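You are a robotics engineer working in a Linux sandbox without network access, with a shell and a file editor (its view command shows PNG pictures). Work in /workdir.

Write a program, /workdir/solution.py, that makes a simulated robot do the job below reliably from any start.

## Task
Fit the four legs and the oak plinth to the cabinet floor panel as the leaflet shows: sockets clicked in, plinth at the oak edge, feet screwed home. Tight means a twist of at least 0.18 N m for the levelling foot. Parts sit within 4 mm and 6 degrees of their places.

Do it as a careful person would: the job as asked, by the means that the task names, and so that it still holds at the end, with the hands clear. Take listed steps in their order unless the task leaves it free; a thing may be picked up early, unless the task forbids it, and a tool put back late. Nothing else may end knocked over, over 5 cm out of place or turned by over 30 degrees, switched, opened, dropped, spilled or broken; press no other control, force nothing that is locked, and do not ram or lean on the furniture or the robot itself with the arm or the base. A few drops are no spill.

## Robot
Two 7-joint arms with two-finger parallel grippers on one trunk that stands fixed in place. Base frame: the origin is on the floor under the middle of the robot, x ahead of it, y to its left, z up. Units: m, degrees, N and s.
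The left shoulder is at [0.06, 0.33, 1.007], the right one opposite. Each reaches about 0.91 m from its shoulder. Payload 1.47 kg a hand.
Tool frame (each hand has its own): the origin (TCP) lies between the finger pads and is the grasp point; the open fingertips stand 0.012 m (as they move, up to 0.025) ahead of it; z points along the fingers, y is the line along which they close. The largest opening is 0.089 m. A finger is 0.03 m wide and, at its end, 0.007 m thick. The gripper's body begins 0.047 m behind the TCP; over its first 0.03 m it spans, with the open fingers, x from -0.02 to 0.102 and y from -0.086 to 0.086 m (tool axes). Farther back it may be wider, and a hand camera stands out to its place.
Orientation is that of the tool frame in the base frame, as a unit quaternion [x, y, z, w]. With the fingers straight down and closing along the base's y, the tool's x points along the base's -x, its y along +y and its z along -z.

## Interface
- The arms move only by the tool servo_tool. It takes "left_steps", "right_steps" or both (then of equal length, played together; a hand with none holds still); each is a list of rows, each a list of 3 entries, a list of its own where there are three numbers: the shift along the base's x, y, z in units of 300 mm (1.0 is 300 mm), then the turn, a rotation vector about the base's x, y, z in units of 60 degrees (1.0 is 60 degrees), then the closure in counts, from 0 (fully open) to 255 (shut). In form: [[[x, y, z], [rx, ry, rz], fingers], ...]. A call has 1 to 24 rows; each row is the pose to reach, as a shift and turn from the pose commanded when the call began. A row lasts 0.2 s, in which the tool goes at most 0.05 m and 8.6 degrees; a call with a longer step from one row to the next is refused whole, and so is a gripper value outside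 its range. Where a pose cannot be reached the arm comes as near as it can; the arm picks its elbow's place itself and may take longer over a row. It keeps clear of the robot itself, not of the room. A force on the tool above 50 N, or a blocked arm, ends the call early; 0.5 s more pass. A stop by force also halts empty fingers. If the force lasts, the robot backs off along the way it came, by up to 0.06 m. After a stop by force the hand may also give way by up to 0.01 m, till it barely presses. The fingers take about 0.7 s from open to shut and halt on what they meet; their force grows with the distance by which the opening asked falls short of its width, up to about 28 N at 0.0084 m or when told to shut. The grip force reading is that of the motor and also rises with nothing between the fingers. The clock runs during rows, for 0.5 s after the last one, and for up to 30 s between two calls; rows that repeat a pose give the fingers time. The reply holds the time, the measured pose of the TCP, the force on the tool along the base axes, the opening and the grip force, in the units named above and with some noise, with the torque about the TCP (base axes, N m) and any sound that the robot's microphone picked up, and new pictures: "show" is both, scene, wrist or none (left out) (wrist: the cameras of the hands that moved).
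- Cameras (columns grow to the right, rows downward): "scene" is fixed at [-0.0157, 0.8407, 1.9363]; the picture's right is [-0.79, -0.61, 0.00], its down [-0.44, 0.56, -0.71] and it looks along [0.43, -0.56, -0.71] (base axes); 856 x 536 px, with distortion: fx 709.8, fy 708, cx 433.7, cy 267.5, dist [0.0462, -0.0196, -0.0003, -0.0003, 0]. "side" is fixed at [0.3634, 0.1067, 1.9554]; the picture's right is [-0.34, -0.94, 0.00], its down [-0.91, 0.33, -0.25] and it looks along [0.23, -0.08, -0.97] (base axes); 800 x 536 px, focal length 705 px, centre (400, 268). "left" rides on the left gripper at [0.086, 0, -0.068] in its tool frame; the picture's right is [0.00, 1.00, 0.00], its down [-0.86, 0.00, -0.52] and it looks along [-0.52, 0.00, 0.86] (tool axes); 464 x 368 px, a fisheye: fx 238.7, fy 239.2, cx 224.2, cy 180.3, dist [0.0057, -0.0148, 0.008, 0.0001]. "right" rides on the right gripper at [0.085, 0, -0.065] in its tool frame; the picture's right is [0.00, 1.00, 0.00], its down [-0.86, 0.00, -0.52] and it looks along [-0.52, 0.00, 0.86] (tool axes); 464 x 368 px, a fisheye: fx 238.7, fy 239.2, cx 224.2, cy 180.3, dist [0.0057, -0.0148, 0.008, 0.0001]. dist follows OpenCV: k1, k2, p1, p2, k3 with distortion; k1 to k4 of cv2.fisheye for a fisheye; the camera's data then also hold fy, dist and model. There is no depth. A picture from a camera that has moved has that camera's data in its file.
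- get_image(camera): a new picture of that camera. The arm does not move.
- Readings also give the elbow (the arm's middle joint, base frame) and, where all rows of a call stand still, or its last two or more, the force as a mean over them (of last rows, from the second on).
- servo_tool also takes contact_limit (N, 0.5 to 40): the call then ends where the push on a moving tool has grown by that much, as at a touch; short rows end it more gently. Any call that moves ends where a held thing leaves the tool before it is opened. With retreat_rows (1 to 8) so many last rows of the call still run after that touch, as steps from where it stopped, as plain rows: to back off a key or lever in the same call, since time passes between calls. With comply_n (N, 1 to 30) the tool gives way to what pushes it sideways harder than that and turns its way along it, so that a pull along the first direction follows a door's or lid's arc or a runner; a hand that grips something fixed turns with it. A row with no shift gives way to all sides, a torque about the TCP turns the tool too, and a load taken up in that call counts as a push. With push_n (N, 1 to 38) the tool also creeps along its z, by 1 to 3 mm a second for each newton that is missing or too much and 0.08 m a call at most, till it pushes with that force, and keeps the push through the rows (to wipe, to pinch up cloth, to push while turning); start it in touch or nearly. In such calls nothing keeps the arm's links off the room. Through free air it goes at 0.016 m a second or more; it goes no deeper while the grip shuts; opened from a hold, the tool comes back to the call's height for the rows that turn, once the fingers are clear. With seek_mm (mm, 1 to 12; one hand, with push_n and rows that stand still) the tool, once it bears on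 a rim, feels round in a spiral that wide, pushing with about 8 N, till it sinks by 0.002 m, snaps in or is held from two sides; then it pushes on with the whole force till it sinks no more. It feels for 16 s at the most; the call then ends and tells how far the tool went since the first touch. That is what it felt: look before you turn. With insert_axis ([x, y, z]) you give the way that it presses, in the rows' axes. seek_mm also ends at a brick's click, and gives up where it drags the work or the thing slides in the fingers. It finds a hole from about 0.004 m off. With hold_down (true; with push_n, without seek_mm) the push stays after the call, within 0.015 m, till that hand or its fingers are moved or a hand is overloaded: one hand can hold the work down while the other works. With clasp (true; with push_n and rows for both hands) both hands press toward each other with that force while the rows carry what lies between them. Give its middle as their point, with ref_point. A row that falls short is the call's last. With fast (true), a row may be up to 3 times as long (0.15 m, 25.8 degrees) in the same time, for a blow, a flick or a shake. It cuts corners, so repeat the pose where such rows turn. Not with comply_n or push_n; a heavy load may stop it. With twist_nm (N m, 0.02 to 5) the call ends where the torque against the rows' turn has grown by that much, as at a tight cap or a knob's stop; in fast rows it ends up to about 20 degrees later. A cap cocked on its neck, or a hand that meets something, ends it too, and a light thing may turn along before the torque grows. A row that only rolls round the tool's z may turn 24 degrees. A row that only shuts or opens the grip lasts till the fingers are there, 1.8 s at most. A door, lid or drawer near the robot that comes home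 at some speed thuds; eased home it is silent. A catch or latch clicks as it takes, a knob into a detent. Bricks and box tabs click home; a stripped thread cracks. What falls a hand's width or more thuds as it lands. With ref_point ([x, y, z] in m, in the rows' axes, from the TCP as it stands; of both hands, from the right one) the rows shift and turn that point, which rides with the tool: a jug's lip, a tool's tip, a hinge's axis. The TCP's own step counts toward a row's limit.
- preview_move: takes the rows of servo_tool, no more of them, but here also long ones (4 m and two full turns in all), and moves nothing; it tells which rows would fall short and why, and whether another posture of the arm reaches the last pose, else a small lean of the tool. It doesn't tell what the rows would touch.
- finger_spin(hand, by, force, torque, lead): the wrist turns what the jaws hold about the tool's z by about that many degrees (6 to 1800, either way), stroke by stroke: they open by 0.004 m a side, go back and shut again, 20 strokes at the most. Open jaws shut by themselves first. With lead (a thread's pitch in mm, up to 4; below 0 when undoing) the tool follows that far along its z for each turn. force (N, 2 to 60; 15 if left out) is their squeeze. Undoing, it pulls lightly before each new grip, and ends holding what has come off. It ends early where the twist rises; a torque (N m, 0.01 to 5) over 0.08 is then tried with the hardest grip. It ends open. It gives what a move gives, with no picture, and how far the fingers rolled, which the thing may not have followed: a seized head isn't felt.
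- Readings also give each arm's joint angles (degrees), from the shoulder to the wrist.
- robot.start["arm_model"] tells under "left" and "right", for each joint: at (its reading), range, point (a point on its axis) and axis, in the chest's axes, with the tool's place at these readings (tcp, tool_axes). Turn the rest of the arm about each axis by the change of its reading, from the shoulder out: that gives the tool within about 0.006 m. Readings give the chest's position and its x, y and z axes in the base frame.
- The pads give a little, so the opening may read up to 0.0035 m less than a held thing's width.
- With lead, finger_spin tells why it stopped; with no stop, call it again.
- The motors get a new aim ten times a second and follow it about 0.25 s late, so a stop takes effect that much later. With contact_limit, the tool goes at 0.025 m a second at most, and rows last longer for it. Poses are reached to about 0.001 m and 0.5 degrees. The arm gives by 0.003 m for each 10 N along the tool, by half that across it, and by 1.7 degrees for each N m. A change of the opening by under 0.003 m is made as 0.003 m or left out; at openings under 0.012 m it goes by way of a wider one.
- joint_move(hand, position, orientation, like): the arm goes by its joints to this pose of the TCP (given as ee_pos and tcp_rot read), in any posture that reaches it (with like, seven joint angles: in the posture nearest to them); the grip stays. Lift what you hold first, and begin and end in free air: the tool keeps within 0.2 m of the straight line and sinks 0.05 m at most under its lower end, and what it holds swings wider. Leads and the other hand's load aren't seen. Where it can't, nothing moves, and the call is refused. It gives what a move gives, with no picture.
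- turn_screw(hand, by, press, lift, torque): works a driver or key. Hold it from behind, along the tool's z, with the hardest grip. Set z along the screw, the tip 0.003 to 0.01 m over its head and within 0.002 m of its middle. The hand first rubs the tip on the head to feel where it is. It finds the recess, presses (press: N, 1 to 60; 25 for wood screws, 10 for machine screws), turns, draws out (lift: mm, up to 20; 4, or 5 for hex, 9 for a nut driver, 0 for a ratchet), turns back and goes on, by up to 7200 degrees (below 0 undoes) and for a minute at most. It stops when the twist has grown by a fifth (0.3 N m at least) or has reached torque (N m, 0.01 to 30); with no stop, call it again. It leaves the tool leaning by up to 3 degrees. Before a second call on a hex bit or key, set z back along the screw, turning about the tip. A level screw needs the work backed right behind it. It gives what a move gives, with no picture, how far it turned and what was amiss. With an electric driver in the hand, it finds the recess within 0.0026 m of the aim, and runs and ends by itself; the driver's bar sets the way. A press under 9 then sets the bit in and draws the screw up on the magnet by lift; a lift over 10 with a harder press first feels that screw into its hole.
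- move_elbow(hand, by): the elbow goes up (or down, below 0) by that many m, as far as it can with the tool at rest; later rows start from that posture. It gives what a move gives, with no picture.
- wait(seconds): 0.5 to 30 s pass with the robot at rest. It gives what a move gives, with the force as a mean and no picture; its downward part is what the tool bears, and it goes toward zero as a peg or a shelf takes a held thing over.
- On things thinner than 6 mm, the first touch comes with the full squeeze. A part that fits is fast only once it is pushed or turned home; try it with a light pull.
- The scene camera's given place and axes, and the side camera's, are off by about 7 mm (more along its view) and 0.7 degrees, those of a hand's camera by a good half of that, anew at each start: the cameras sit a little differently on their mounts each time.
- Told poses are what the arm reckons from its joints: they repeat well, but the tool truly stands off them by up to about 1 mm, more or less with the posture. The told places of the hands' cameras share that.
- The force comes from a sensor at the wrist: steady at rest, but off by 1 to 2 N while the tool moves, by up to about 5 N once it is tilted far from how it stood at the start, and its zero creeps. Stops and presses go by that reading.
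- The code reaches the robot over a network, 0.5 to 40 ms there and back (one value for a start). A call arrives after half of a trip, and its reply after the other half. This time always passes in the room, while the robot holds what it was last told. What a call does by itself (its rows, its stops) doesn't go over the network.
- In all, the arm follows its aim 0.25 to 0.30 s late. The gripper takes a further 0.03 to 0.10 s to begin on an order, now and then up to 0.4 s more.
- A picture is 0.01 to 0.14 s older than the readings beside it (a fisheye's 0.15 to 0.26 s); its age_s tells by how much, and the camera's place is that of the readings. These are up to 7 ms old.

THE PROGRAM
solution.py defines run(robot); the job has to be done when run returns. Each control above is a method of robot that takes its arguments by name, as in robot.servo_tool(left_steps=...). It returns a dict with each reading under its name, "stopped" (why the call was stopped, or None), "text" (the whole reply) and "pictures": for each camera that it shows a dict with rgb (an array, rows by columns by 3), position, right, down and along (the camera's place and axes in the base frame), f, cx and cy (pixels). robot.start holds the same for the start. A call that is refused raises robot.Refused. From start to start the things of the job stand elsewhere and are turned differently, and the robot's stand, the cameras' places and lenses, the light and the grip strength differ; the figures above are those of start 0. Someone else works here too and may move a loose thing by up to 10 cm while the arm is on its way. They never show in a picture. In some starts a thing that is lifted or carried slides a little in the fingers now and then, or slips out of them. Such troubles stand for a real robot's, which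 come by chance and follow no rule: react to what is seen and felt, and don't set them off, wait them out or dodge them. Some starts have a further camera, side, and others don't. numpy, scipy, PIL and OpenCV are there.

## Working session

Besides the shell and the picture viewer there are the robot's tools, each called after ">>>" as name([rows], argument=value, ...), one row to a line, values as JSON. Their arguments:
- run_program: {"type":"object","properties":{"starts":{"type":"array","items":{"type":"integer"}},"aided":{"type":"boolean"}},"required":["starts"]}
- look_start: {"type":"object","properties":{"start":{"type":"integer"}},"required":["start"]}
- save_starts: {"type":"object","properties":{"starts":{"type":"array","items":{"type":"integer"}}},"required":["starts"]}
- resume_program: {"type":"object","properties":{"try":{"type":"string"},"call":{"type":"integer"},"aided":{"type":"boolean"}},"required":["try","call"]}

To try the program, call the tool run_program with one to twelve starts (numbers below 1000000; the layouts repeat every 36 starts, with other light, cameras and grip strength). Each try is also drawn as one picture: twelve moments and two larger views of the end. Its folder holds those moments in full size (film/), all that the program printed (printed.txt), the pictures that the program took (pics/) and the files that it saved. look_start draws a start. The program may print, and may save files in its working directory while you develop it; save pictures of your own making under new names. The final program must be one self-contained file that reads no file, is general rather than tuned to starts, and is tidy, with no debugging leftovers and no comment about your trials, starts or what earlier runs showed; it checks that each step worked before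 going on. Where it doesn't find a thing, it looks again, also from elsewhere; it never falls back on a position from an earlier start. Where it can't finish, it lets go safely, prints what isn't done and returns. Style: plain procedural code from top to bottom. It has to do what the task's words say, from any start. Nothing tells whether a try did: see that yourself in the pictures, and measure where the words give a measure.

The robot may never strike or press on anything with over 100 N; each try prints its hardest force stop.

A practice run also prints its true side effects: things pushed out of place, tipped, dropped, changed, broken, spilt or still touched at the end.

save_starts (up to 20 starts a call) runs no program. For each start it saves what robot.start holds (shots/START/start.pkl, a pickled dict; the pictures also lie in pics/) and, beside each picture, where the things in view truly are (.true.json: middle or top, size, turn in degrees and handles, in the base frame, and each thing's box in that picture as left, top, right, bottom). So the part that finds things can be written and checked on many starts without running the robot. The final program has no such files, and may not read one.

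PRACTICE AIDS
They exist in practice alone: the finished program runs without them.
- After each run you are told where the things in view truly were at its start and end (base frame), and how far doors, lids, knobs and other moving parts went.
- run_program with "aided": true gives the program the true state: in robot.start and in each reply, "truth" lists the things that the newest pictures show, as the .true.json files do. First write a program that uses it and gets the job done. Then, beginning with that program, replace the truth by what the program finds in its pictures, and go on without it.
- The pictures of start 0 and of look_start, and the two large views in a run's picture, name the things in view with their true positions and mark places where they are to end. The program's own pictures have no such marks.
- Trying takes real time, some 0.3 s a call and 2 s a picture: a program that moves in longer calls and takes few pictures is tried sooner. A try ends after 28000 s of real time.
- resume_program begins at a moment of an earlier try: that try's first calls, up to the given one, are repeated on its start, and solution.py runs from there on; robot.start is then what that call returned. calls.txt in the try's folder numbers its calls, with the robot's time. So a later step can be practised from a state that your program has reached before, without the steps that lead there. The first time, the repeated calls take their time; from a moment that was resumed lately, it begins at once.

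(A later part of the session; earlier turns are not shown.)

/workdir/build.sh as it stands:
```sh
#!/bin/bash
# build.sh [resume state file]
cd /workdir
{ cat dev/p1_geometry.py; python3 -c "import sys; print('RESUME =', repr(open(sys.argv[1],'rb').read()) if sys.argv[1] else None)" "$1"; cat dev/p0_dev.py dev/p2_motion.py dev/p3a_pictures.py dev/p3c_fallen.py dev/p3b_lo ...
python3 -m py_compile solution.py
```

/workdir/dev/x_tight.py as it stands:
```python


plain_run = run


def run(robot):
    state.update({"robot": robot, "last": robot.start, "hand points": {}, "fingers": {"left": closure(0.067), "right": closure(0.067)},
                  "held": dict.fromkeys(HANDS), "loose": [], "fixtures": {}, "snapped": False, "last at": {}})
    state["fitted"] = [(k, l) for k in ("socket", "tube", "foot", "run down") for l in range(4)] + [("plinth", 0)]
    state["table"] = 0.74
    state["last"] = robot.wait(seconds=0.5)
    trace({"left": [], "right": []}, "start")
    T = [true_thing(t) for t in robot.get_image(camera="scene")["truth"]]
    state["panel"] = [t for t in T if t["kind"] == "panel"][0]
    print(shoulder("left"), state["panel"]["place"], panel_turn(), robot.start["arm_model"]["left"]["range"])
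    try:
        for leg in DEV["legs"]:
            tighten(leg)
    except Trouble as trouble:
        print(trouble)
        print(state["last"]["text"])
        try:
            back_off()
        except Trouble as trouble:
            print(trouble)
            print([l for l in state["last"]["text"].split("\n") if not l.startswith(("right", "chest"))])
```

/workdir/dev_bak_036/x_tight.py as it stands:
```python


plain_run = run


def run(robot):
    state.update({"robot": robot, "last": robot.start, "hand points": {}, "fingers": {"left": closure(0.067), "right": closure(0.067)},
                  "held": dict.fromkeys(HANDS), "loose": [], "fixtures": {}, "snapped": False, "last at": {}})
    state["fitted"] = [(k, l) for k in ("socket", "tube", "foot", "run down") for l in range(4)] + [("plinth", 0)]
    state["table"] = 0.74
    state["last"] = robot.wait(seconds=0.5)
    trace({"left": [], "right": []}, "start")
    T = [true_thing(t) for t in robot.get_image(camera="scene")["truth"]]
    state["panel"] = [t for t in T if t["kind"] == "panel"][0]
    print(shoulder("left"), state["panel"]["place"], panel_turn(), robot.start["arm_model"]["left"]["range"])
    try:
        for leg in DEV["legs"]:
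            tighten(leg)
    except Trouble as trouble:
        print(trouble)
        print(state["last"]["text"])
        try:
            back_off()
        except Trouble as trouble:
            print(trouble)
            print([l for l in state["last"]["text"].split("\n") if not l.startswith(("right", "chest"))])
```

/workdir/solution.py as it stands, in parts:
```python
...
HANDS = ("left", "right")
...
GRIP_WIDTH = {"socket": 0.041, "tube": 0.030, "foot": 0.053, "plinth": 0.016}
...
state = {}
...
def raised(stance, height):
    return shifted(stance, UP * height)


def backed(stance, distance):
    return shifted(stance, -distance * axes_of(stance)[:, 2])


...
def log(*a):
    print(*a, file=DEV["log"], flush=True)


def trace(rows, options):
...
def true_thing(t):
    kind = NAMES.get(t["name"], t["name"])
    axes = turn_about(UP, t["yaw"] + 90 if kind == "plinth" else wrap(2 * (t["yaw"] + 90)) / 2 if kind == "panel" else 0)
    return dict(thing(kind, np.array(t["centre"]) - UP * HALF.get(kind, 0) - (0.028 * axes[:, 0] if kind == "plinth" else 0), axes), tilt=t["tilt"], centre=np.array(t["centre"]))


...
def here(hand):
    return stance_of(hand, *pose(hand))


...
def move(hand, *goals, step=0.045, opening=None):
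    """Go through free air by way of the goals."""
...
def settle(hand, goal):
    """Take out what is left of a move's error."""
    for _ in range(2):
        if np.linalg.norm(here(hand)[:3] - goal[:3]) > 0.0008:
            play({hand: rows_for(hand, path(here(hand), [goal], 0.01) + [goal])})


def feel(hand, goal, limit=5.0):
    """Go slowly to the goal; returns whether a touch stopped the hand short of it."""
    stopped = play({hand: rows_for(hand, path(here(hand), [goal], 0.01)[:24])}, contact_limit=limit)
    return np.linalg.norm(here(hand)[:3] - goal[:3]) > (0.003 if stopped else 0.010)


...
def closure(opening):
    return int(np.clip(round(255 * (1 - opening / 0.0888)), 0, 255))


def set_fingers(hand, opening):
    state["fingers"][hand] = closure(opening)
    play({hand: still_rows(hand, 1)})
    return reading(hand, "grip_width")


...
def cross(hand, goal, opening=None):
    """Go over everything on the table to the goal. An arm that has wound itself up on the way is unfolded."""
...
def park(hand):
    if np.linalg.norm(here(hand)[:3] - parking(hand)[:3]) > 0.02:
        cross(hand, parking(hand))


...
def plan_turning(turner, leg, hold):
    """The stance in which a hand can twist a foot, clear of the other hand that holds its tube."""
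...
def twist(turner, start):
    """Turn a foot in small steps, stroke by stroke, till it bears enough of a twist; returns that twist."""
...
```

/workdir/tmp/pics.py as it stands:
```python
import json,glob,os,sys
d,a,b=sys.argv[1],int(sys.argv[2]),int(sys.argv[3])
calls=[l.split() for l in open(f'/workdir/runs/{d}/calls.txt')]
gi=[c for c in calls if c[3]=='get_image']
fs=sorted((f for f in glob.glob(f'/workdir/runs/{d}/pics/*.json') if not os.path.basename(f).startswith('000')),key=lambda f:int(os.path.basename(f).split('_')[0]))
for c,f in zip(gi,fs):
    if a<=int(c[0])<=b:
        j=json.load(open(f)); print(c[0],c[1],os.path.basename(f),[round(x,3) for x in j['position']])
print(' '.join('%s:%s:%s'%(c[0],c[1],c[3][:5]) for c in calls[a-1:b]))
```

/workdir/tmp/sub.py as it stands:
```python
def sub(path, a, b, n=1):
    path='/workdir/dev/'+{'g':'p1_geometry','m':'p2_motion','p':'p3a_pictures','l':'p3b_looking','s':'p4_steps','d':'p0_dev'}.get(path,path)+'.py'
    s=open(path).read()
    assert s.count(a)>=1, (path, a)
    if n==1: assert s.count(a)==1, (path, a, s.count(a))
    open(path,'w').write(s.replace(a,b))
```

```bash
cd /workdir/tmp && python3 - <<'EOF'
from sub import sub
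sub('s','''    for _ in range(3):
        settle(holder, hold)
        width = set_fingers(holder, 0.0)
        if abs(width - GRIP_WIDTH["tube"]) < 0.003:
            return
        set_fingers(holder, 0.046)
        hold = raised(hold, 0.002 if width > 0.038 else -0.002)
''','''    for height in (0.0, -0.002, 0.002):
        settle(holder, raised(hold, height))
        if -0.003 < set_fingers(holder, 0.0) - GRIP_WIDTH["tube"] < 0.0013:
            return
        set_fingers(holder, 0.046)
''')
sub('s','UP * 0.0685','UP * 0.0678')
EOF
cd /workdir && ./build.sh && cat dev/x_tight.py >> solution.py && echo 'DEV["legs"]=[0,2,1,3]' >> solution.py; grep -h " g 2[0-9]" runs/0[23]*/log.txt runs/04*/log.txt 2>/dev/null | awk '{for(i=1;i<=NF;i++) if($i=="w" && $(i+1)>0.025 && $(i+1)<0.034) print $(i+1)}' | sort | uniq -c | tr '\n' ';'
```

```text
     19 0.0291;     69 0.0292;    137 0.0293;     20 0.0294;     92 0.0295;    512 0.0296;    260 0.0297;    216 0.0299;    452 0.03;    121 0.0301;      1 0.0319;     12 0.0323;      4 0.0328;      1 0.0336;      2 0.0339;
```

>>> resume_program(try="041_start188", call=365, aided=true)

```text
start 188: the program ran to its end; ended at 841 s after 81 calls; force stops 0; side effects: none; picture: runs/043_start188/film.png
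truly, at the start (base frame, m): cabinet floor panel middle [0.72, -0.092, 0.749], turned -86.0 degrees; leg tube middle [0.686, 0.106, 0.787], turned -56.0 degrees; leg tube middle [0.595, 0.221, 0.787], turned -112.0 degrees; leg tube middle [0.559, 0.275, 0.787], turned -98.0 degrees; leg tube middle [0.663, 0.406, 0.787], turned -63.0 degrees; oak plinth middle [0.715, -0.419, 0.788], turned 0.0 degrees; leg socket middle [0.682, 0.283, 0.766], turned -90.0 degrees; levelling foot middle [0.582, -0.305, 0.757], turned -95.0 degrees; leg socket middle [0.682, 0.197, 0.766], turned -90.0 degrees; levelling foot middle [0.674, -0.314, 0.757], turned -75.0 degrees; leg socket middle [0.768, 0.283, 0.766], turned -90.0 degrees; levelling foot middle [0.752, -0.3, 0.757], turned -90.0 degrees; leg socket middle [0.768, 0.197, 0.766], turned -90.0 degrees; levelling foot middle [0.849, -0.304, 0.757], turned -57.0 degrees
truly, at the end (base frame, m): cabinet floor panel middle [0.631, -0.018, 0.749], turned -91.0 degrees; leg tube middle [0.569, -0.112, 0.811], turned -171.0 degrees; leg tube middle [0.572, 0.078, 0.811], turned 134.0 degrees; leg tube middle [0.693, -0.114, 0.811], turned 132.0 degrees; leg tube middle [0.696, 0.077, 0.811], turned -156.0 degrees; oak plinth middle [0.556, -0.016, 0.798], turned -91.0 degrees; leg socket middle [0.572, 0.078, 0.766], turned -123.0 degrees; levelling foot middle [0.572, 0.078, 0.86], turned -144.0 degrees; leg socket middle [0.693, -0.114, 0.766], turned -144.0 degrees; levelling foot middle [0.693, -0.114, 0.86], turned -139.0 degrees; leg socket middle [0.696, 0.076, 0.766], turned -116.0 degrees; levelling foot middle [0.569, -0.112, 0.86], turned -151.0 degrees; leg socket middle [0.569, -0.112, 0.766], turned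 -126.0 degrees; levelling foot middle [0.696, 0.077, 0.86], turned -112.0 degrees; leaflet middle [1.026, -0.022, 0.873], turned -76.0 degrees
[0.0601 0.3299 1.0073] [ 0.631 -0.018  0.758] -1.0 [[-175.0, 175.0], [-116.0, 118.0], [-175.0, 175.0], [-3.0, 181.0], [-175.0, 175.0], [-95.0, 178.0], [-175.0, 175.0]]
Foot 1 is tight at 0.33 N m.
Foot 3 is tight at 0.60 N m.
Foot 2 is tight at 0.36 N m.
Foot 4 is tight at 0.36 N m.
```

```bash
cd /workdir && grep -E " 8[78]\.[0-9] -?[0-9.]+\] .* g 2[0-9]|TWIST" runs/043_start188/log.txt | cut -c1-130
```

```text
  #8 t=714.2 L n=1 [0.5785 0.0877 0.8263 -121.1 87.6 -0.1] F [-1.6, 0.4, 0.1] Tz 0.35 w 0.0296 g 27.4    q -14 72 26 64 46 99 -130
TWIST 0.33
  #25 t=742.4 L n=1 [0.6979 0.0874 0.8263 -96.0 88.1 -0.0] F [-1.8, 0.2, -0.2] Tz 0.37 w 0.0296 g 27.8    q -14 75 28 60 60 81 -12
TWIST 0.6
  #47 t=785.4 R n=1 [0.5748 -0.1229 0.8262 119.1 87.9 -0.0] F [0.8, 0.1, -0.2] Tz 0.09 w 0.03 g 27.7    q -13 68 16 68 53 104 -135
TWIST 0.36
  #67 t=817.9 R n=1 [0.6940 -0.1262 0.8267 93.8 88.2 -0.2] F [0.4, -0.1, 0.3] Tz 0.05 w 0.0296 g 28.3    q -14 70 19 64 68 86 -132
TWIST 0.36
```

```bash
cd /workdir && python3 final.py && cp solution.py tmp/solution_v4.py && diff tmp/solution_v3.py solution.py; grep -n -i -E "DEV|truth|open\(|pickle|trial|earlier run" solution.py | head
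```

```text
unused top-level: [] twice: set()
1601 lines; longest 124 over 130: 0 over 120: 18
1261c1261
<     holder, point = HANDS[leg % 2], to_world(state["panel"], HOLES[leg] + UP * 0.0685)
---
>     holder, point = HANDS[leg % 2], to_world(state["panel"], HOLES[leg] + UP * 0.0678)
1497,1500c1497,1499
<     for _ in range(3):
<         settle(holder, hold)
<         width = set_fingers(holder, 0.0)
<         if abs(width - GRIP_WIDTH["tube"]) < 0.003:
---
>     for height in (0.0, -0.002, 0.002):
>         settle(holder, raised(hold, height))
>         if -0.003 < set_fingers(holder, 0.0) - GRIP_WIDTH["tube"] < 0.0013:
1503d1501
<         hold = raised(hold, 0.002 if width > 0.038 else -0.002)
```

>>> run_program(starts=[192,193,194,195,196,197,198,199,200,201,202,203])

```text
start 192: the program ran to its end; ended at 870 s after 465 calls; force stops 0; side effects: none; picture: runs/044_start192/film.png
truly, at the start (base frame, m): cabinet floor panel middle [0.674, -0.08, 0.749], turned -99.0 degrees; leg tube middle [0.664, 0.127, 0.787], turned -107.0 degrees; leg tube middle [0.559, 0.173, 0.787], turned -125.0 degrees; leg tube middle [0.596, 0.243, 0.787], turned -103.0 degrees; leg tube middle [0.584, 0.311, 0.787], turned -97.0 degrees; oak plinth middle [0.715, -0.419, 0.788], turned 0.0 degrees; leg socket middle [0.682, 0.283, 0.766], turned -90.0 degrees; levelling foot middle [0.588, -0.341, 0.757], turned -92.0 degrees; leg socket middle [0.682, 0.197, 0.766], turned -90.0 degrees; levelling foot middle [0.661, -0.317, 0.757], turned -83.0 degrees; leg socket middle [0.768, 0.283, 0.766], turned -90.0 degrees; levelling foot middle [0.742, -0.342, 0.757], turned -89.0 degrees; leg socket middle [0.768, 0.197, 0.766], turned -90.0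 degrees; levelling foot middle [0.895, -0.313, 0.757], turned -60.0 degrees
truly, at the end (base frame, m): cabinet floor panel middle [0.631, -0.017, 0.749], turned -90.0 degrees; leg tube middle [0.569, 0.075, 0.811], turned 172.0 degrees; leg tube middle [0.695, -0.111, 0.811], turned 122.0 degrees; leg tube middle [0.694, 0.079, 0.811], turned 149.0 degrees; leg tube middle [0.571, -0.114, 0.811], turned 170.0 degrees; oak plinth middle [0.556, -0.02, 0.798], turned -89.0 degrees; leg socket middle [0.57, 0.078, 0.766], turned -108.0 degrees; levelling foot middle [0.568, 0.072, 0.86], turned -129.0 degrees; leg socket middle [0.694, 0.079, 0.766], turned -55.0 degrees; levelling foot middle [0.695, -0.111, 0.86], turned -151.0 degrees; leg socket middle [0.572, -0.112, 0.766], turned -122.0 degrees; levelling foot middle [0.57, -0.117, 0.86], turned -156.0 degrees; leg socket middle [0.696, -0.111, 0.766], turned -68.0 degrees; levelling foot middle [0.694, 0.079, 0.86], turned -141.0 degrees
Foot 1 is tight at 0.37 N m.
Foot 3 is tight at 0.49 N m.
Foot 2 is tight at 0.34 N m.
Foot 4 is tight at 0.34 N m.
All four legs and the plinth are fitted.

start 193: the program ran to its end; ended at 876 s after 461 calls; force stops 0; side effects: none; picture: runs/044_start193/film.png
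truly, at the start (base frame, m): cabinet floor panel middle [0.708, -0.09, 0.749], turned -81.0 degrees; leg tube middle [0.589, 0.136, 0.787], turned -79.0 degrees; leg tube middle [0.588, 0.2, 0.787], turned -105.0 degrees; leg tube middle [0.562, 0.287, 0.787], turned -88.0 degrees; leg tube middle [0.591, 0.375, 0.787], turned -70.0 degrees; oak plinth middle [0.715, -0.419, 0.788], turned 0.0 degrees; leg socket middle [0.682, 0.283, 0.766], turned -90.0 degrees; levelling foot middle [0.579, -0.322, 0.757], turned -93.0 degrees; leg socket middle [0.682, 0.197, 0.766], turned -90.0 degrees; levelling foot middle [0.677, -0.303, 0.757], turned -93.0 degrees; leg socket middle [0.768, 0.283, 0.766], turned -90.0 degrees; levelling foot middle [0.751, -0.315, 0.757], turned -89.0 degrees; leg socket middle [0.768, 0.197, 0.766], turned -90.0 degrees; levelling foot middle [0.828, -0.314, 0.757], turned -93.0 degrees
truly, at the end (base frame, m): cabinet floor panel middle [0.63, -0.015, 0.749], turned -91.0 degrees; leg tube middle [0.692, -0.112, 0.811], turned 169.0 degrees; leg tube middle [0.567, -0.107, 0.811], turned 137.0 degrees; leg tube middle [0.696, 0.078, 0.811], turned 163.0 degrees; leg tube middle [0.574, 0.083, 0.811], turned 178.0 degrees; oak plinth middle [0.557, -0.011, 0.798], turned -92.0 degrees; leg socket middle [0.572, 0.081, 0.766], turned -128.0 degrees; levelling foot middle [0.577, 0.085, 0.86], turned -119.0 degrees; leg socket middle [0.692, -0.112, 0.766], turned -119.0 degrees; levelling foot middle [0.692, -0.112, 0.86], turned -154.0 degrees; leg socket middle [0.696, 0.078, 0.766], turned -124.0 degrees; levelling foot middle [0.565, -0.104, 0.86], turned -118.0 degrees; leg socket middle [0.568, -0.109, 0.766], turned -133.0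 degrees; levelling foot middle [0.696, 0.078, 0.86], turned -136.0 degrees
Foot 1 is tight at 0.33 N m.
Foot 3 is tight at 0.35 N m.
Foot 2 is tight at 0.33 N m.
Foot 4 is tight at 0.65 N m.
All four legs and the plinth are fitted.

start 194: the program ran to its end; ended at 821 s after 447 calls; force stops 0; side effects: none; picture: runs/044_start194/film.png
truly, at the start (base frame, m): cabinet floor panel middle [0.67, -0.068, 0.749], turned -93.0 degrees; leg tube middle [0.564, 0.123, 0.787], turned -110.0 degrees; leg tube middle [0.588, 0.214, 0.787], turned -81.0 degrees; leg tube middle [0.597, 0.274, 0.787], turned -68.0 degrees; leg tube middle [0.59, 0.345, 0.787], turned -80.0 degrees; oak plinth middle [0.715, -0.419, 0.788], turned 0.0 degrees; leg socket middle [0.682, 0.283, 0.766], turned -90.0 degrees; levelling foot middle [0.583, -0.314, 0.757], turned -87.0 degrees; leg socket middle [0.682, 0.197, 0.766], turned -90.0 degrees; levelling foot middle [0.664, -0.295, 0.757], turned -75.0 degrees; leg socket middle [0.768, 0.283, 0.766], turned -90.0 degrees; levelling foot middle [0.75, -0.303, 0.757], turned -112.0 degrees; leg socket middle [0.768, 0.197, 0.766], turned -90.0 degrees; levelling foot middle [0.853, -0.316, 0.757], turned -122.0 degrees
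truly, at the end (base frame, m): cabinet floor panel middle [0.631, -0.016, 0.749], turned -90.0 degrees; leg tube middle [0.57, -0.111, 0.811], turned 136.0 degrees; leg tube middle [0.695, -0.11, 0.811], turned 164.0 degrees; leg tube middle [0.571, 0.078, 0.811], turned -109.0 degrees; leg tube middle [0.695, 0.08, 0.811], turned 166.0 degrees; oak plinth middle [0.556, -0.017, 0.798], turned -90.0 degrees; leg socket middle [0.57, 0.079, 0.766], turned -114.0 degrees; levelling foot middle [0.57, -0.111, 0.86], turned -158.0 degrees; leg socket middle [0.571, -0.111, 0.766], turned -116.0 degrees; levelling foot middle [0.695, -0.11, 0.86], turned -142.0 degrees; leg socket middle [0.694, 0.079, 0.766], turned -109.0 degrees; levelling foot middle [0.571, 0.078, 0.86], turned -154.0 degrees; leg socket middle [0.695, -0.111, 0.766], turned -72.0 degrees; levelling foot middle [0.695, 0.08, 0.86], turned 179.0 degrees
Foot 1 is tight at 0.35 N m.
Foot 3 is tight at 0.42 N m.
Foot 2 is tight at 0.37 N m.
Foot 4 is tight at 0.35 N m.
All four legs and the plinth are fitted.

start 195: the program ran to its end; ended at 846 s after 444 calls; force stops 0; side effects: none; picture: runs/044_start195/film.png
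truly, at the start (base frame, m): cabinet floor panel middle [0.716, -0.091, 0.749], turned -90.0 degrees; leg tube middle [0.703, 0.117, 0.787], turned -123.0 degrees; leg tube middle [0.601, 0.233, 0.787], turned -93.0 degrees; leg tube middle [0.586, 0.164, 0.787], turned -100.0 degrees; leg tube middle [0.633, 0.4, 0.787], turned -113.0 degrees; oak plinth middle [0.715, -0.419, 0.788], turned 0.0 degrees; leg socket middle [0.682, 0.283, 0.766], turned -90.0 degrees; levelling foot middle [0.572, -0.305, 0.757], turned -82.0 degrees; leg socket middle [0.682, 0.197, 0.766], turned -90.0 degrees; levelling foot middle [0.646, -0.287, 0.757], turned -92.0 degrees; leg socket middle [0.768, 0.283, 0.766], turned -90.0 degrees; levelling foot middle [0.749, -0.323, 0.757], turned -122.0 degrees; leg socket middle [0.768, 0.197, 0.766], turned -90.0 degrees; levelling foot middle [0.874, -0.317, 0.757], turned -65.0 degrees
truly, at the end (base frame, m): cabinet floor panel middle [0.631, -0.017, 0.749], turned -91.0 degrees; leg tube middle [0.693, -0.113, 0.811], turned 139.0 degrees; leg tube middle [0.697, 0.077, 0.811], turned 143.0 degrees; leg tube middle [0.569, -0.111, 0.811], turned 136.0 degrees; leg tube middle [0.572, 0.079, 0.811], turned 130.0 degrees; oak plinth middle [0.556, -0.016, 0.798], turned -91.0 degrees; leg socket middle [0.573, 0.079, 0.766], turned -118.0 degrees; levelling foot middle [0.569, -0.111, 0.86], turned -156.0 degrees; leg socket middle [0.694, -0.113, 0.766], turned -169.0 degrees; levelling foot middle [0.693, -0.113, 0.86], turned -157.0 degrees; leg socket middle [0.697, 0.077, 0.766], turned -114.0 degrees; levelling foot middle [0.572, 0.079, 0.86], turned -167.0 degrees; leg socket middle [0.57, -0.111, 0.766], turned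 -131.0 degrees; levelling foot middle [0.697, 0.077, 0.86], turned -141.0 degrees
Foot 1 is tight at 0.34 N m.
Foot 3 is tight at 0.41 N m.
Foot 2 is tight at 0.39 N m.
Foot 4 is tight at 0.53 N m.
All four legs and the plinth are fitted.

start 196: the program ran to its end; ended at 857 s after 451 calls; force stops 0; side effects: none; picture: runs/044_start196/film.png
truly, at the start (base frame, m): cabinet floor panel middle [0.7, -0.092, 0.749], turned -84.0 degrees; leg tube middle [0.586, 0.118, 0.787], turned -121.0 degrees; leg tube middle [0.593, 0.19, 0.787], turned -119.0 degrees; leg tube middle [0.561, 0.254, 0.787], turned -117.0 degrees; leg tube middle [0.587, 0.351, 0.787], turned -105.0 degrees; oak plinth middle [0.715, -0.419, 0.788], turned 0.0 degrees; leg socket middle [0.682, 0.283, 0.766], turned -90.0 degrees; levelling foot middle [0.589, -0.317, 0.757], turned -87.0 degrees; leg socket middle [0.682, 0.197, 0.766], turned -90.0 degrees; levelling foot middle [0.666, -0.308, 0.757], turned -86.0 degrees; leg socket middle [0.768, 0.283, 0.766], turned -90.0 degrees; levelling foot middle [0.761, -0.325, 0.757], turned -97.0 degrees; leg socket middle [0.768, 0.197, 0.766], turned -90.0 degrees; levelling foot middle [0.841, -0.307, 0.757], turned -96.0 degrees
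truly, at the end (base frame, m): cabinet floor panel middle [0.632, -0.017, 0.749], turned -90.0 degrees; leg tube middle [0.572, -0.113, 0.811], turned 128.0 degrees; leg tube middle [0.696, -0.111, 0.811], turned 107.0 degrees; leg tube middle [0.695, 0.078, 0.811], turned 121.0 degrees; leg tube middle [0.571, 0.077, 0.811], turned 139.0 degrees; oak plinth middle [0.558, -0.019, 0.798], turned -90.0 degrees; leg socket middle [0.571, 0.078, 0.766], turned -124.0 degrees; levelling foot middle [0.571, 0.077, 0.86], turned -128.0 degrees; leg socket middle [0.696, -0.111, 0.766], turned -124.0 degrees; levelling foot middle [0.696, -0.111, 0.86], turned -143.0 degrees; leg socket middle [0.572, -0.112, 0.766], turned -135.0 degrees; levelling foot middle [0.572, -0.113, 0.86], turned -150.0 degrees; leg socket middle [0.695, 0.079, 0.766], turned -110.0 degrees; levelling foot middle [0.695, 0.078, 0.86], turned -154.0 degrees
Foot 1 is tight at 0.49 N m.
Foot 3 is tight at 0.33 N m.
Foot 2 is tight at 0.67 N m.
Foot 4 is tight at 0.36 N m.
All four legs and the plinth are fitted.

start 197: the program ran to its end; ended at 857 s after 454 calls; force stops 0; side effects: none; picture: runs/044_start197/film.png
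truly, at the start (base frame, m): cabinet floor panel middle [0.693, -0.048, 0.749], turned -88.0 degrees; leg tube middle [0.545, 0.178, 0.787], turned -91.0 degrees; leg tube middle [0.578, 0.236, 0.787], turned -86.0 degrees; leg tube middle [0.575, 0.292, 0.787], turned -73.0 degrees; leg tube middle [0.574, 0.36, 0.787], turned -103.0 degrees; oak plinth middle [0.715, -0.419, 0.788], turned 0.0 degrees; leg socket middle [0.682, 0.283, 0.766], turned -90.0 degrees; levelling foot middle [0.582, -0.288, 0.757], turned -89.0 degrees; leg socket middle [0.682, 0.197, 0.766], turned -90.0 degrees; levelling foot middle [0.661, -0.332, 0.757], turned -87.0 degrees; leg socket middle [0.768, 0.283, 0.766], turned -90.0 degrees; levelling foot middle [0.735, -0.29, 0.757], turned -95.0 degrees; leg socket middle [0.768, 0.197, 0.766], turned -90.0 degrees; levelling foot middle [0.894, -0.201, 0.757], turned -73.0 degrees
truly, at the end (base frame, m): cabinet floor panel middle [0.633, -0.017, 0.749], turned -90.0 degrees; leg tube middle [0.697, -0.112, 0.811], turned 154.0 degrees; leg tube middle [0.697, 0.078, 0.811], turned 176.0 degrees; leg tube middle [0.573, 0.078, 0.811], turned -114.0 degrees; leg tube middle [0.573, -0.112, 0.811], turned 124.0 degrees; oak plinth middle [0.559, -0.017, 0.798], turned -90.0 degrees; leg socket middle [0.573, 0.078, 0.766], turned -117.0 degrees; levelling foot middle [0.573, -0.112, 0.86], turned -157.0 degrees; leg socket middle [0.697, -0.112, 0.766], turned -147.0 degrees; levelling foot middle [0.573, 0.078, 0.86], turned -115.0 degrees; leg socket middle [0.697, 0.078, 0.766], turned -112.0 degrees; levelling foot middle [0.697, -0.112, 0.86], turned -161.0 degrees; leg socket middle [0.573, -0.112, 0.766], turned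 -128.0 degrees; levelling foot middle [0.697, 0.078, 0.86], turned -96.0 degrees
Foot 1 is tight at 0.58 N m.
Foot 3 is tight at 0.34 N m.
Foot 2 is tight at 0.58 N m.
Foot 4 is tight at 0.37 N m.
All four legs and the plinth are fitted.

start 198: the program ran to its end; ended at 857 s after 461 calls; force stops 0; side effects: none; picture: runs/044_start198/film.png
truly, at the start (base frame, m): cabinet floor panel middle [0.745, -0.09, 0.749], turned -93.0 degrees; leg tube middle [0.564, 0.139, 0.787], turned -98.0 degrees; leg tube middle [0.613, 0.174, 0.787], turned -96.0 degrees; leg tube middle [0.604, 0.242, 0.787], turned -74.0 degrees; leg tube middle [0.641, 0.386, 0.787], turned -103.0 degrees; oak plinth middle [0.715, -0.419, 0.788], turned 0.0 degrees; leg socket middle [0.682, 0.283, 0.766], turned -90.0 degrees; levelling foot middle [0.587, -0.326, 0.757], turned -81.0 degrees; leg socket middle [0.682, 0.197, 0.766], turned -90.0 degrees; levelling foot middle [0.669, -0.305, 0.757], turned -94.0 degrees; leg socket middle [0.768, 0.283, 0.766], turned -90.0 degrees; levelling foot middle [0.754, -0.327, 0.757], turned -109.0 degrees; leg socket middle [0.768, 0.197, 0.766], turned -90.0 degrees; levelling foot middle [0.899, -0.317, 0.757], turned -106.0 degrees
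truly, at the end (base frame, m): cabinet floor panel middle [0.632, -0.017, 0.749], turned -91.0 degrees; leg tube middle [0.571, -0.111, 0.811], turned 145.0 degrees; leg tube middle [0.695, -0.113, 0.811], turned 141.0 degrees; leg tube middle [0.697, 0.078, 0.811], turned 178.0 degrees; leg tube middle [0.573, 0.079, 0.811], turned 124.0 degrees; oak plinth middle [0.557, -0.016, 0.798], turned -90.0 degrees; leg socket middle [0.573, 0.079, 0.766], turned -112.0 degrees; levelling foot middle [0.571, -0.111, 0.86], turned -149.0 degrees; leg socket middle [0.695, -0.113, 0.766], turned -128.0 degrees; levelling foot middle [0.695, -0.113, 0.86], turned -163.0 degrees; leg socket middle [0.697, 0.077, 0.766], turned -78.0 degrees; levelling foot middle [0.573, 0.079, 0.86], turned -173.0 degrees; leg socket middle [0.571, -0.111, 0.766], turned -86.0 degrees; levelling foot middle [0.697, 0.078, 0.86], turned -176.0 degrees
Foot 1 is tight at 0.52 N m.
Foot 3 is tight at 0.54 N m.
Foot 2 is tight at 0.33 N m.
Foot 4 is tight at 0.53 N m.
All four legs and the plinth are fitted.

start 199: the program ran to its end; ended at 819 s after 445 calls; force stops 0; side effects: none; picture: runs/044_start199/film.png
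truly, at the start (base frame, m): cabinet floor panel middle [0.682, -0.091, 0.749], turned -82.0 degrees; leg tube middle [0.624, 0.127, 0.787], turned -68.0 degrees; leg tube middle [0.593, 0.187, 0.787], turned -102.0 degrees; leg tube middle [0.581, 0.256, 0.787], turned -95.0 degrees; leg tube middle [0.604, 0.391, 0.787], turned -86.0 degrees; oak plinth middle [0.715, -0.419, 0.788], turned 0.0 degrees; leg socket middle [0.682, 0.283, 0.766], turned -90.0 degrees; levelling foot middle [0.577, -0.313, 0.757], turned -97.0 degrees; leg socket middle [0.682, 0.197, 0.766], turned -90.0 degrees; levelling foot middle [0.669, -0.311, 0.757], turned -104.0 degrees; leg socket middle [0.768, 0.283, 0.766], turned -90.0 degrees; levelling foot middle [0.752, -0.3, 0.757], turned -89.0 degrees; leg socket middle [0.768, 0.197, 0.766], turned -90.0 degrees; levelling foot middle [0.914, -0.29, 0.757], turned -86.0 degrees
truly, at the end (base frame, m): cabinet floor panel middle [0.631, -0.016, 0.749], turned -91.0 degrees; leg tube middle [0.694, -0.113, 0.811], turned 170.0 degrees; leg tube middle [0.57, -0.111, 0.811], turned 101.0 degrees; leg tube middle [0.696, 0.079, 0.811], turned -177.0 degrees; leg tube middle [0.573, 0.08, 0.811], turned 150.0 degrees; oak plinth middle [0.557, -0.016, 0.798], turned -91.0 degrees; leg socket middle [0.572, 0.079, 0.766], turned -129.0 degrees; levelling foot middle [0.57, -0.111, 0.86], turned -155.0 degrees; leg socket middle [0.694, -0.112, 0.766], turned -43.0 degrees; levelling foot middle [0.694, -0.113, 0.86], turned -177.0 degrees; leg socket middle [0.696, 0.078, 0.766], turned -123.0 degrees; levelling foot middle [0.573, 0.08, 0.86], turned -131.0 degrees; leg socket middle [0.57, -0.111, 0.766], turned -130.0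 degrees; levelling foot middle [0.696, 0.079, 0.86], turned -96.0 degrees
Foot 1 is tight at 0.55 N m.
Foot 3 is tight at 0.55 N m.
Foot 2 is tight at 0.34 N m.
Foot 4 is tight at 0.60 N m.
All four legs and the plinth are fitted.

start 200: the program ran to its end; ended at 815 s after 446 calls; force stops 0; side effects: none; picture: runs/044_start200/film.png
truly, at the start (base frame, m): cabinet floor panel middle [0.672, -0.046, 0.749], turned -94.0 degrees; leg tube middle [0.559, 0.168, 0.787], turned -81.0 degrees; leg tube middle [0.544, 0.233, 0.787], turned -96.0 degrees; leg tube middle [0.555, 0.293, 0.787], turned -77.0 degrees; leg tube middle [0.599, 0.355, 0.787], turned -106.0 degrees; oak plinth middle [0.715, -0.419, 0.788], turned 0.0 degrees; leg socket middle [0.682, 0.283, 0.766], turned -90.0 degrees; levelling foot middle [0.566, -0.34, 0.757], turned -86.0 degrees; leg socket middle [0.682, 0.197, 0.766], turned -90.0 degrees; levelling foot middle [0.674, -0.333, 0.757], turned -107.0 degrees; leg socket middle [0.768, 0.283, 0.766], turned -90.0 degrees; levelling foot middle [0.757, -0.283, 0.757], turned -105.0 degrees; leg socket middle [0.768, 0.197, 0.766], turned -90.0 degrees; levelling foot middle [0.886, -0.307, 0.757], turned -103.0 degrees
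truly, at the end (base frame, m): cabinet floor panel middle [0.632, -0.016, 0.749], turned -90.0 degrees; leg tube middle [0.571, -0.111, 0.811], turned 151.0 degrees; leg tube middle [0.695, -0.112, 0.811], turned 156.0 degrees; leg tube middle [0.696, 0.079, 0.811], turned 174.0 degrees; leg tube middle [0.572, 0.079, 0.811], turned 137.0 degrees; oak plinth middle [0.556, -0.017, 0.798], turned -90.0 degrees; leg socket middle [0.572, -0.111, 0.766], turned -124.0 degrees; levelling foot middle [0.572, 0.079, 0.86], turned -137.0 degrees; leg socket middle [0.573, 0.079, 0.766], turned -100.0 degrees; levelling foot middle [0.571, -0.111, 0.86], turned -168.0 degrees; leg socket middle [0.697, 0.078, 0.766], turned -107.0 degrees; levelling foot middle [0.695, -0.112, 0.86], turned -167.0 degrees; leg socket middle [0.696, -0.112, 0.766], turned -81.0 degrees; levelling foot middle [0.696, 0.079, 0.86], turned 175.0 degrees
Foot 1 is tight at 0.52 N m.
Foot 3 is tight at 0.50 N m.
Foot 2 is tight at 0.56 N m.
Foot 4 is tight at 0.39 N m.
All four legs and the plinth are fitted.

start 201: the program ran to its end; ended at 820 s after 449 calls; force stops 0; side effects: none; picture: runs/044_start201/film.png
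truly, at the start (base frame, m): cabinet floor panel middle [0.73, -0.057, 0.749], turned -90.0 degrees; leg tube middle [0.567, 0.048, 0.787], turned -117.0 degrees; leg tube middle [0.554, 0.16, 0.787], turned -67.0 degrees; leg tube middle [0.576, 0.275, 0.787], turned -94.0 degrees; leg tube middle [0.691, 0.363, 0.787], turned -104.0 degrees; oak plinth middle [0.715, -0.419, 0.788], turned 0.0 degrees; leg socket middle [0.682, 0.283, 0.766], turned -90.0 degrees; levelling foot middle [0.573, -0.318, 0.757], turned -112.0 degrees; leg socket middle [0.682, 0.197, 0.766], turned -90.0 degrees; levelling foot middle [0.663, -0.292, 0.757], turned -77.0 degrees; leg socket middle [0.768, 0.283, 0.766], turned -90.0 degrees; levelling foot middle [0.751, -0.261, 0.757], turned -74.0 degrees; leg socket middle [0.768, 0.197, 0.766], turned -90.0 degrees; levelling foot middle [0.851, -0.262, 0.757], turned -73.0 degrees
truly, at the end (base frame, m): cabinet floor panel middle [0.632, -0.016, 0.749], turned -90.0 degrees; leg tube middle [0.571, -0.11, 0.811], turned 129.0 degrees; leg tube middle [0.695, -0.111, 0.811], turned 177.0 degrees; leg tube middle [0.572, 0.08, 0.811], turned 161.0 degrees; leg tube middle [0.696, 0.08, 0.811], turned 133.0 degrees; oak plinth middle [0.556, -0.015, 0.798], turned -90.0 degrees; leg socket middle [0.573, 0.08, 0.766], turned -72.0 degrees; levelling foot middle [0.571, -0.11, 0.86], turned 177.0 degrees; leg socket middle [0.695, -0.111, 0.766], turned -118.0 degrees; levelling foot middle [0.695, -0.111, 0.86], turned -149.0 degrees; leg socket middle [0.571, -0.11, 0.766], turned -125.0 degrees; levelling foot middle [0.572, 0.08, 0.86], turned -132.0 degrees; leg socket middle [0.697, 0.079, 0.766], turned -101.0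 degrees; levelling foot middle [0.696, 0.08, 0.86], turned -140.0 degrees
Foot 1 is tight at 0.50 N m.
Foot 3 is tight at 0.49 N m.
Foot 2 is tight at 0.64 N m.
Foot 4 is tight at 0.38 N m.
All four legs and the plinth are fitted.

start 202: the program ran to its end; ended at 827 s after 447 calls; force stops 0; side effects: none; picture: runs/044_start202/film.png
truly, at the start (base frame, m): cabinet floor panel middle [0.693, -0.089, 0.749], turned -89.0 degrees; leg tube middle [0.608, 0.097, 0.787], turned -103.0 degrees; leg tube middle [0.596, 0.191, 0.787], turned -104.0 degrees; leg tube middle [0.61, 0.249, 0.787], turned -92.0 degrees; leg tube middle [0.613, 0.363, 0.787], turned -102.0 degrees; oak plinth middle [0.715, -0.419, 0.788], turned 0.0 degrees; leg socket middle [0.682, 0.283, 0.766], turned -90.0 degrees; levelling foot middle [0.569, -0.328, 0.757], turned -84.0 degrees; leg socket middle [0.682, 0.197, 0.766], turned -90.0 degrees; levelling foot middle [0.659, -0.322, 0.757], turned -94.0 degrees; leg socket middle [0.768, 0.283, 0.766], turned -90.0 degrees; levelling foot middle [0.764, -0.338, 0.757], turned -97.0 degrees; leg socket middle [0.768, 0.197, 0.766], turned -90.0 degrees; levelling foot middle [0.866, -0.305, 0.757], turned -108.0 degrees
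truly, at the end (base frame, m): cabinet floor panel middle [0.631, -0.016, 0.749], turned -91.0 degrees; leg tube middle [0.569, -0.11, 0.811], turned 142.0 degrees; leg tube middle [0.694, -0.113, 0.811], turned 129.0 degrees; leg tube middle [0.696, 0.078, 0.811], turned 140.0 degrees; leg tube middle [0.571, 0.08, 0.811], turned 136.0 degrees; oak plinth middle [0.555, -0.015, 0.798], turned -91.0 degrees; leg socket middle [0.572, 0.079, 0.766], turned -121.0 degrees; levelling foot middle [0.569, -0.11, 0.86], turned -151.0 degrees; leg socket middle [0.696, 0.078, 0.766], turned -108.0 degrees; levelling foot middle [0.694, -0.113, 0.86], turned -169.0 degrees; leg socket middle [0.694, -0.112, 0.766], turned -74.0 degrees; levelling foot middle [0.571, 0.08, 0.86], turned -145.0 degrees; leg socket middle [0.57, -0.11, 0.766], turned -123.0 degrees; levelling foot middle [0.696, 0.078, 0.86], turned -176.0 degrees
Foot 1 is tight at 0.55 N m.
Foot 3 is tight at 0.49 N m.
Foot 2 is tight at 0.54 N m.
Foot 4 is tight at 0.50 N m.
All four legs and the plinth are fitted.

start 203: the program ran to its end; ended at 1119 s after 597 calls; force stops 0; side effects: none; picture: runs/044_start203/film.png
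truly, at the start (base frame, m): cabinet floor panel middle [0.685, -0.047, 0.749], turned -85.0 degrees; leg tube middle [0.587, 0.157, 0.787], turned -89.0 degrees; leg tube middle [0.569, 0.222, 0.787], turned -99.0 degrees; leg tube middle [0.598, 0.283, 0.787], turned -92.0 degrees; leg tube middle [0.673, 0.357, 0.787], turned -86.0 degrees; oak plinth middle [0.715, -0.419, 0.788], turned 0.0 degrees; leg socket middle [0.682, 0.283, 0.766], turned -90.0 degrees; levelling foot middle [0.569, -0.297, 0.757], turned -68.0 degrees; leg socket middle [0.682, 0.197, 0.766], turned -90.0 degrees; levelling foot middle [0.662, -0.272, 0.757], turned -86.0 degrees; leg socket middle [0.768, 0.283, 0.766], turned -90.0 degrees; levelling foot middle [0.753, -0.261, 0.757], turned -73.0 degrees; leg socket middle [0.768, 0.197, 0.766], turned -90.0 degrees; levelling foot middle [0.845, -0.255, 0.757], turned -81.0 degrees
truly, at the end (base frame, m): cabinet floor panel middle [0.632, -0.015, 0.749], turned -90.0 degrees; leg tube middle [0.696, -0.11, 0.811], turned 153.0 degrees; leg tube middle [0.572, -0.109, 0.811], turned 155.0 degrees; leg tube middle [0.572, 0.08, 0.811], turned 122.0 degrees; leg tube middle [0.696, 0.081, 0.811], turned 156.0 degrees; oak plinth middle [0.558, -0.015, 0.798], turned -90.0 degrees; leg socket middle [0.572, 0.08, 0.766], turned -92.0 degrees; levelling foot middle [0.572, -0.109, 0.86], turned -135.0 degrees; leg socket middle [0.572, -0.11, 0.766], turned -123.0 degrees; levelling foot middle [0.696, -0.11, 0.86], turned -161.0 degrees; leg socket middle [0.696, 0.08, 0.766], turned -118.0 degrees; levelling foot middle [0.572, 0.08, 0.86], turned -127.0 degrees; leg socket middle [0.696, -0.11, 0.766], turned -72.0 degrees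; levelling foot middle [0.696, 0.081, 0.86], turned -98.0 degrees
the foot slipped out of the right hand; looking again
Foot 1 is tight at 0.41 N m.
Foot 3 is tight at 0.53 N m.
Foot 2 is tight at 0.34 N m.
Foot 4 is tight at 0.42 N m.
All four legs and the plinth are fitted.
```

```bash
cd /workdir && python3 tmp/pics.py 044_start192 355 465 | sed 's/:servo//g'; python3 tmp/pics.py 044_start193 355 461 | sed 's/:servo//g'; cat > tmp/peek.py <<'EOF'
import numpy as np
def run(robot):
    r = robot.wait(seconds=0.5)
    for h in ("left", "right"):
        print(h, r[h + "_ee_pos"], r[h + "_wrist_force"], r[h + "_grip_width"])
    for t in robot.get_image(camera="scene")["truth"]:
        if t["centre"][0] < 0.6: print(t["name"][-6:], t["centre"], t["tilt"], end="; ")
EOF
```

```text
358 653.9 404_left.json [0.683, 0.164, 1.004]
361 658.0 407_left.json [0.641, 0.128, 1.029]
371 699.4 418_left.json [0.565, 0.166, 1.004]
355:651.6 356:652.9 357:653.9:wait 358:653.9:get_i 359:657.0 360:658.0:wait 361:658.0:get_i 362:660.3 363:662.5 364:669.4 365:676.4 366:683.3 367:690.3 368:697.2 369:698.4 370:699.4:wait 371:699.4:get_i 372:705.4 373:708.2 374:710.4 375:711.5 376:713.2 377:715.9 378:716.8 379:717.8 380:719.2 381:720.6 382:721.6 383:722.5 384:724.0 385:725.4 386:726.4 387:727.3 388:728.5 389:732.8 390:734.9 391:736.6 392:737.6 393:738.5 394:739.5 395:741.2 396:742.2 397:743.3 398:747.1 399:748.0 400:750.4 401:751.9 402:752.9 403:754.7 404:757.3 405:758.3 406:759.2 407:760.4 408:765.0 409:768.0 410:769.0 411:770.0 412:771.5 413:772.4 414:773.4 415:774.3 416:775.3 417:776.4 418:777.3 419:778.5 420:782.2 421:783.2 422:785.5 423:787.8 424:793.1 425:798.0 426:800.2 427:801.3 428:803.0 429:805.5 430:806.5 431:807.4 432:808.6 433:812.9 434:815.9 435:816.9 436:817.8 437:819.5 438:820.5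 439:821.4 440:822.4 441:823.3 442:824.3 443:825.4 444:829.4 445:830.7 446:833.1 447:834.8 448:835.7 449:837.5 450:840.1 451:841.0 452:845.4 453:847.5 454:849.8 455:850.8 456:851.7 457:852.7 458:853.6 459:854.6 460:855.7 461:859.7 462:860.6 463:863.0 464:865.4 465:870.1
361 665.8 408_left.json [0.683, 0.164, 1.003]
364 670.0 411_left.json [0.644, 0.126, 1.028]
374 712.1 422_left.json [0.565, 0.164, 1.003]
355:642.1 356:649.3 357:656.3 358:663.5 359:664.8 360:665.8:wait 361:665.8:get_i 362:669.0 363:670.0:wait 364:670.0:get_i 365:672.4 366:674.6 367:681.6 368:688.6 369:695.6 370:702.6 371:709.9 372:711.1 373:712.1:wait 374:712.1:get_i 375:718.0 376:720.8 377:723.1 378:724.3 379:726.0 380:728.6 381:729.8 382:734.2 383:736.4 384:738.0 385:739.0 386:740.0 387:740.9 388:741.9 389:743.7 390:744.9 391:748.7 392:749.7 393:752.1 394:753.9 395:755.0 396:756.8 397:759.3 398:760.3 399:764.2 400:766.4 401:767.4 402:768.9 403:769.9 404:770.9 405:771.9 406:772.9 407:774.1 408:775.3 409:779.1 410:780.0 411:782.4 412:784.8 413:790.0 414:795.0 415:797.4 416:798.4 417:800.2 418:802.8 419:803.8 420:804.8 421:806.3 422:807.3 423:808.3 424:809.5 425:810.5 426:811.5 427:812.5 428:813.5 429:817.9 430:820.9 431:821.9 432:823.4 433:824.4 434:825.7 435:826.7 436:827.7 437:828.9 438:832.9 439:833.9 440:836.2 441:837.8 442:838.9 443:840.7 444:843.3 445:844.3 446:845.3 447:849.7 448:852.8 449:854.3 450:855.3 451:856.3 452:857.3 453:858.3 454:859.3 455:860.3 456:861.5 457:865.4 458:866.4 459:868.8 460:871.2 461:876.0
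```

```bash
cd /workdir && cat > dev/x_lean.py <<'EOF'


def watch(tag):
    T = state["robot"].get_image(camera="scene")["truth"]
    f = lambda name, y: [t for t in T if name in t["name"] and t["centre"][0] < 0.6 and (t["centre"][1] > 0) == (y > 0)]
    out = []
    for y in (1, -1):
        s, o = f("socket", y), f("foot", y)
        if s and o:
            out.append("%s tilt %s" % (np.round(1000 * (np.array(o[0]["centre"]) - s[0]["centre"]))[:2], o[0]["tilt"]))
    log("WATCH", tag, *out, [(t["centre"], t["tilt"]) for t in T if "plinth" in t["name"] or "panel" in t["name"]])


def setup(robot):
    state.update({"robot": robot, "last": robot.start, "hand points": {}, "fingers": {"left": closure(0.066), "right": closure(0.066)},
                  "held": dict.fromkeys(HANDS), "loose": [], "fixtures": {}, "snapped": False, "last at": {}})
    state["fitted"] = [(k, l) for k in ("socket", "tube", "foot", "run down") for l in range(4)] + [("plinth", 0)]
    state["table"] = 0.74
    state["last"] = robot.wait(seconds=0.5)
    trace({"left": [], "right": []}, "start")
    T = [true_thing(t) for t in robot.get_image(camera="scene")["truth"]]
    state["panel"] = [t for t in T if t["kind"] == "panel"][0]
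    watch("start")
EOF
./build.sh && cat dev/x_lean.py >> solution.py && cat >> solution.py <<'EOF'


def run(robot):
    setup(robot)
    holder, turner, leg = "right", "left", 1
    state["fingers"][holder] = closure(0.044)
    hold = here(holder)
    back, start = backed(hold, 0.05), plan_turning(turner, leg, hold)
    set_fingers(holder, 0.0); watch("closed")
    cross(turner, raised(start, 0.04), 0.066)
    feel(turner, start); settle(turner, start)
    twist(turner, start); trace({holder: []}, ""); watch("twisted")
    move(turner, raised(here(turner), 0.04), step=0.02)
    park(turner)
    set_fingers(holder, 0.044); watch("opened")
    move(holder, back, raised(back, 0.10), step=0.02); watch("out")
EOF
```

```text
(no output)
```

>>> resume_program(try="044_start192", call=431, aided=true)

```text
start 192: the program ran to its end; ended at 833 s after 21 calls; force stops 0; side effects: none; picture: runs/045_start192/film.png
truly, at the start (base frame, m): cabinet floor panel middle [0.674, -0.08, 0.749], turned -99.0 degrees; leg tube middle [0.664, 0.127, 0.787], turned -107.0 degrees; leg tube middle [0.559, 0.173, 0.787], turned -125.0 degrees; leg tube middle [0.596, 0.243, 0.787], turned -103.0 degrees; leg tube middle [0.584, 0.311, 0.787], turned -97.0 degrees; oak plinth middle [0.715, -0.419, 0.788], turned 0.0 degrees; leg socket middle [0.682, 0.283, 0.766], turned -90.0 degrees; levelling foot middle [0.588, -0.341, 0.757], turned -92.0 degrees; leg socket middle [0.682, 0.197, 0.766], turned -90.0 degrees; levelling foot middle [0.661, -0.317, 0.757], turned -83.0 degrees; leg socket middle [0.768, 0.283, 0.766], turned -90.0 degrees; levelling foot middle [0.742, -0.342, 0.757], turned -89.0 degrees; leg socket middle [0.768, 0.197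, 0.766], turned -90.0 degrees; levelling foot middle [0.895, -0.313, 0.757], turned -60.0 degrees
truly, at the end (base frame, m): cabinet floor panel middle [0.631, -0.017, 0.749], turned -90.0 degrees; leg tube middle [0.57, 0.075, 0.811], turned 177.0 degrees; leg tube middle [0.696, -0.111, 0.811], turned 121.0 degrees; leg tube middle [0.694, 0.079, 0.811], turned 149.0 degrees; leg tube middle [0.571, -0.115, 0.811], turned 171.0 degrees; oak plinth middle [0.556, -0.02, 0.798], turned -89.0 degrees; leg socket middle [0.57, 0.078, 0.766], turned -108.0 degrees; levelling foot middle [0.569, 0.071, 0.86], turned -125.0 degrees; leg socket middle [0.694, 0.079, 0.766], turned -55.0 degrees; levelling foot middle [0.696, -0.111, 0.86], turned -129.0 degrees; leg socket middle [0.572, -0.112, 0.766], turned -122.0 degrees; levelling foot middle [0.57, -0.118, 0.86], turned -155.0 degrees; leg socket middle [0.696, -0.111, 0.766], turned -68.0 degrees; levelling foot middle [0.694, 0.079, 0.86], turned -141.0 degrees; leaflet middle [0.97, -0.012, 0.873], turned -80.0 degrees
```

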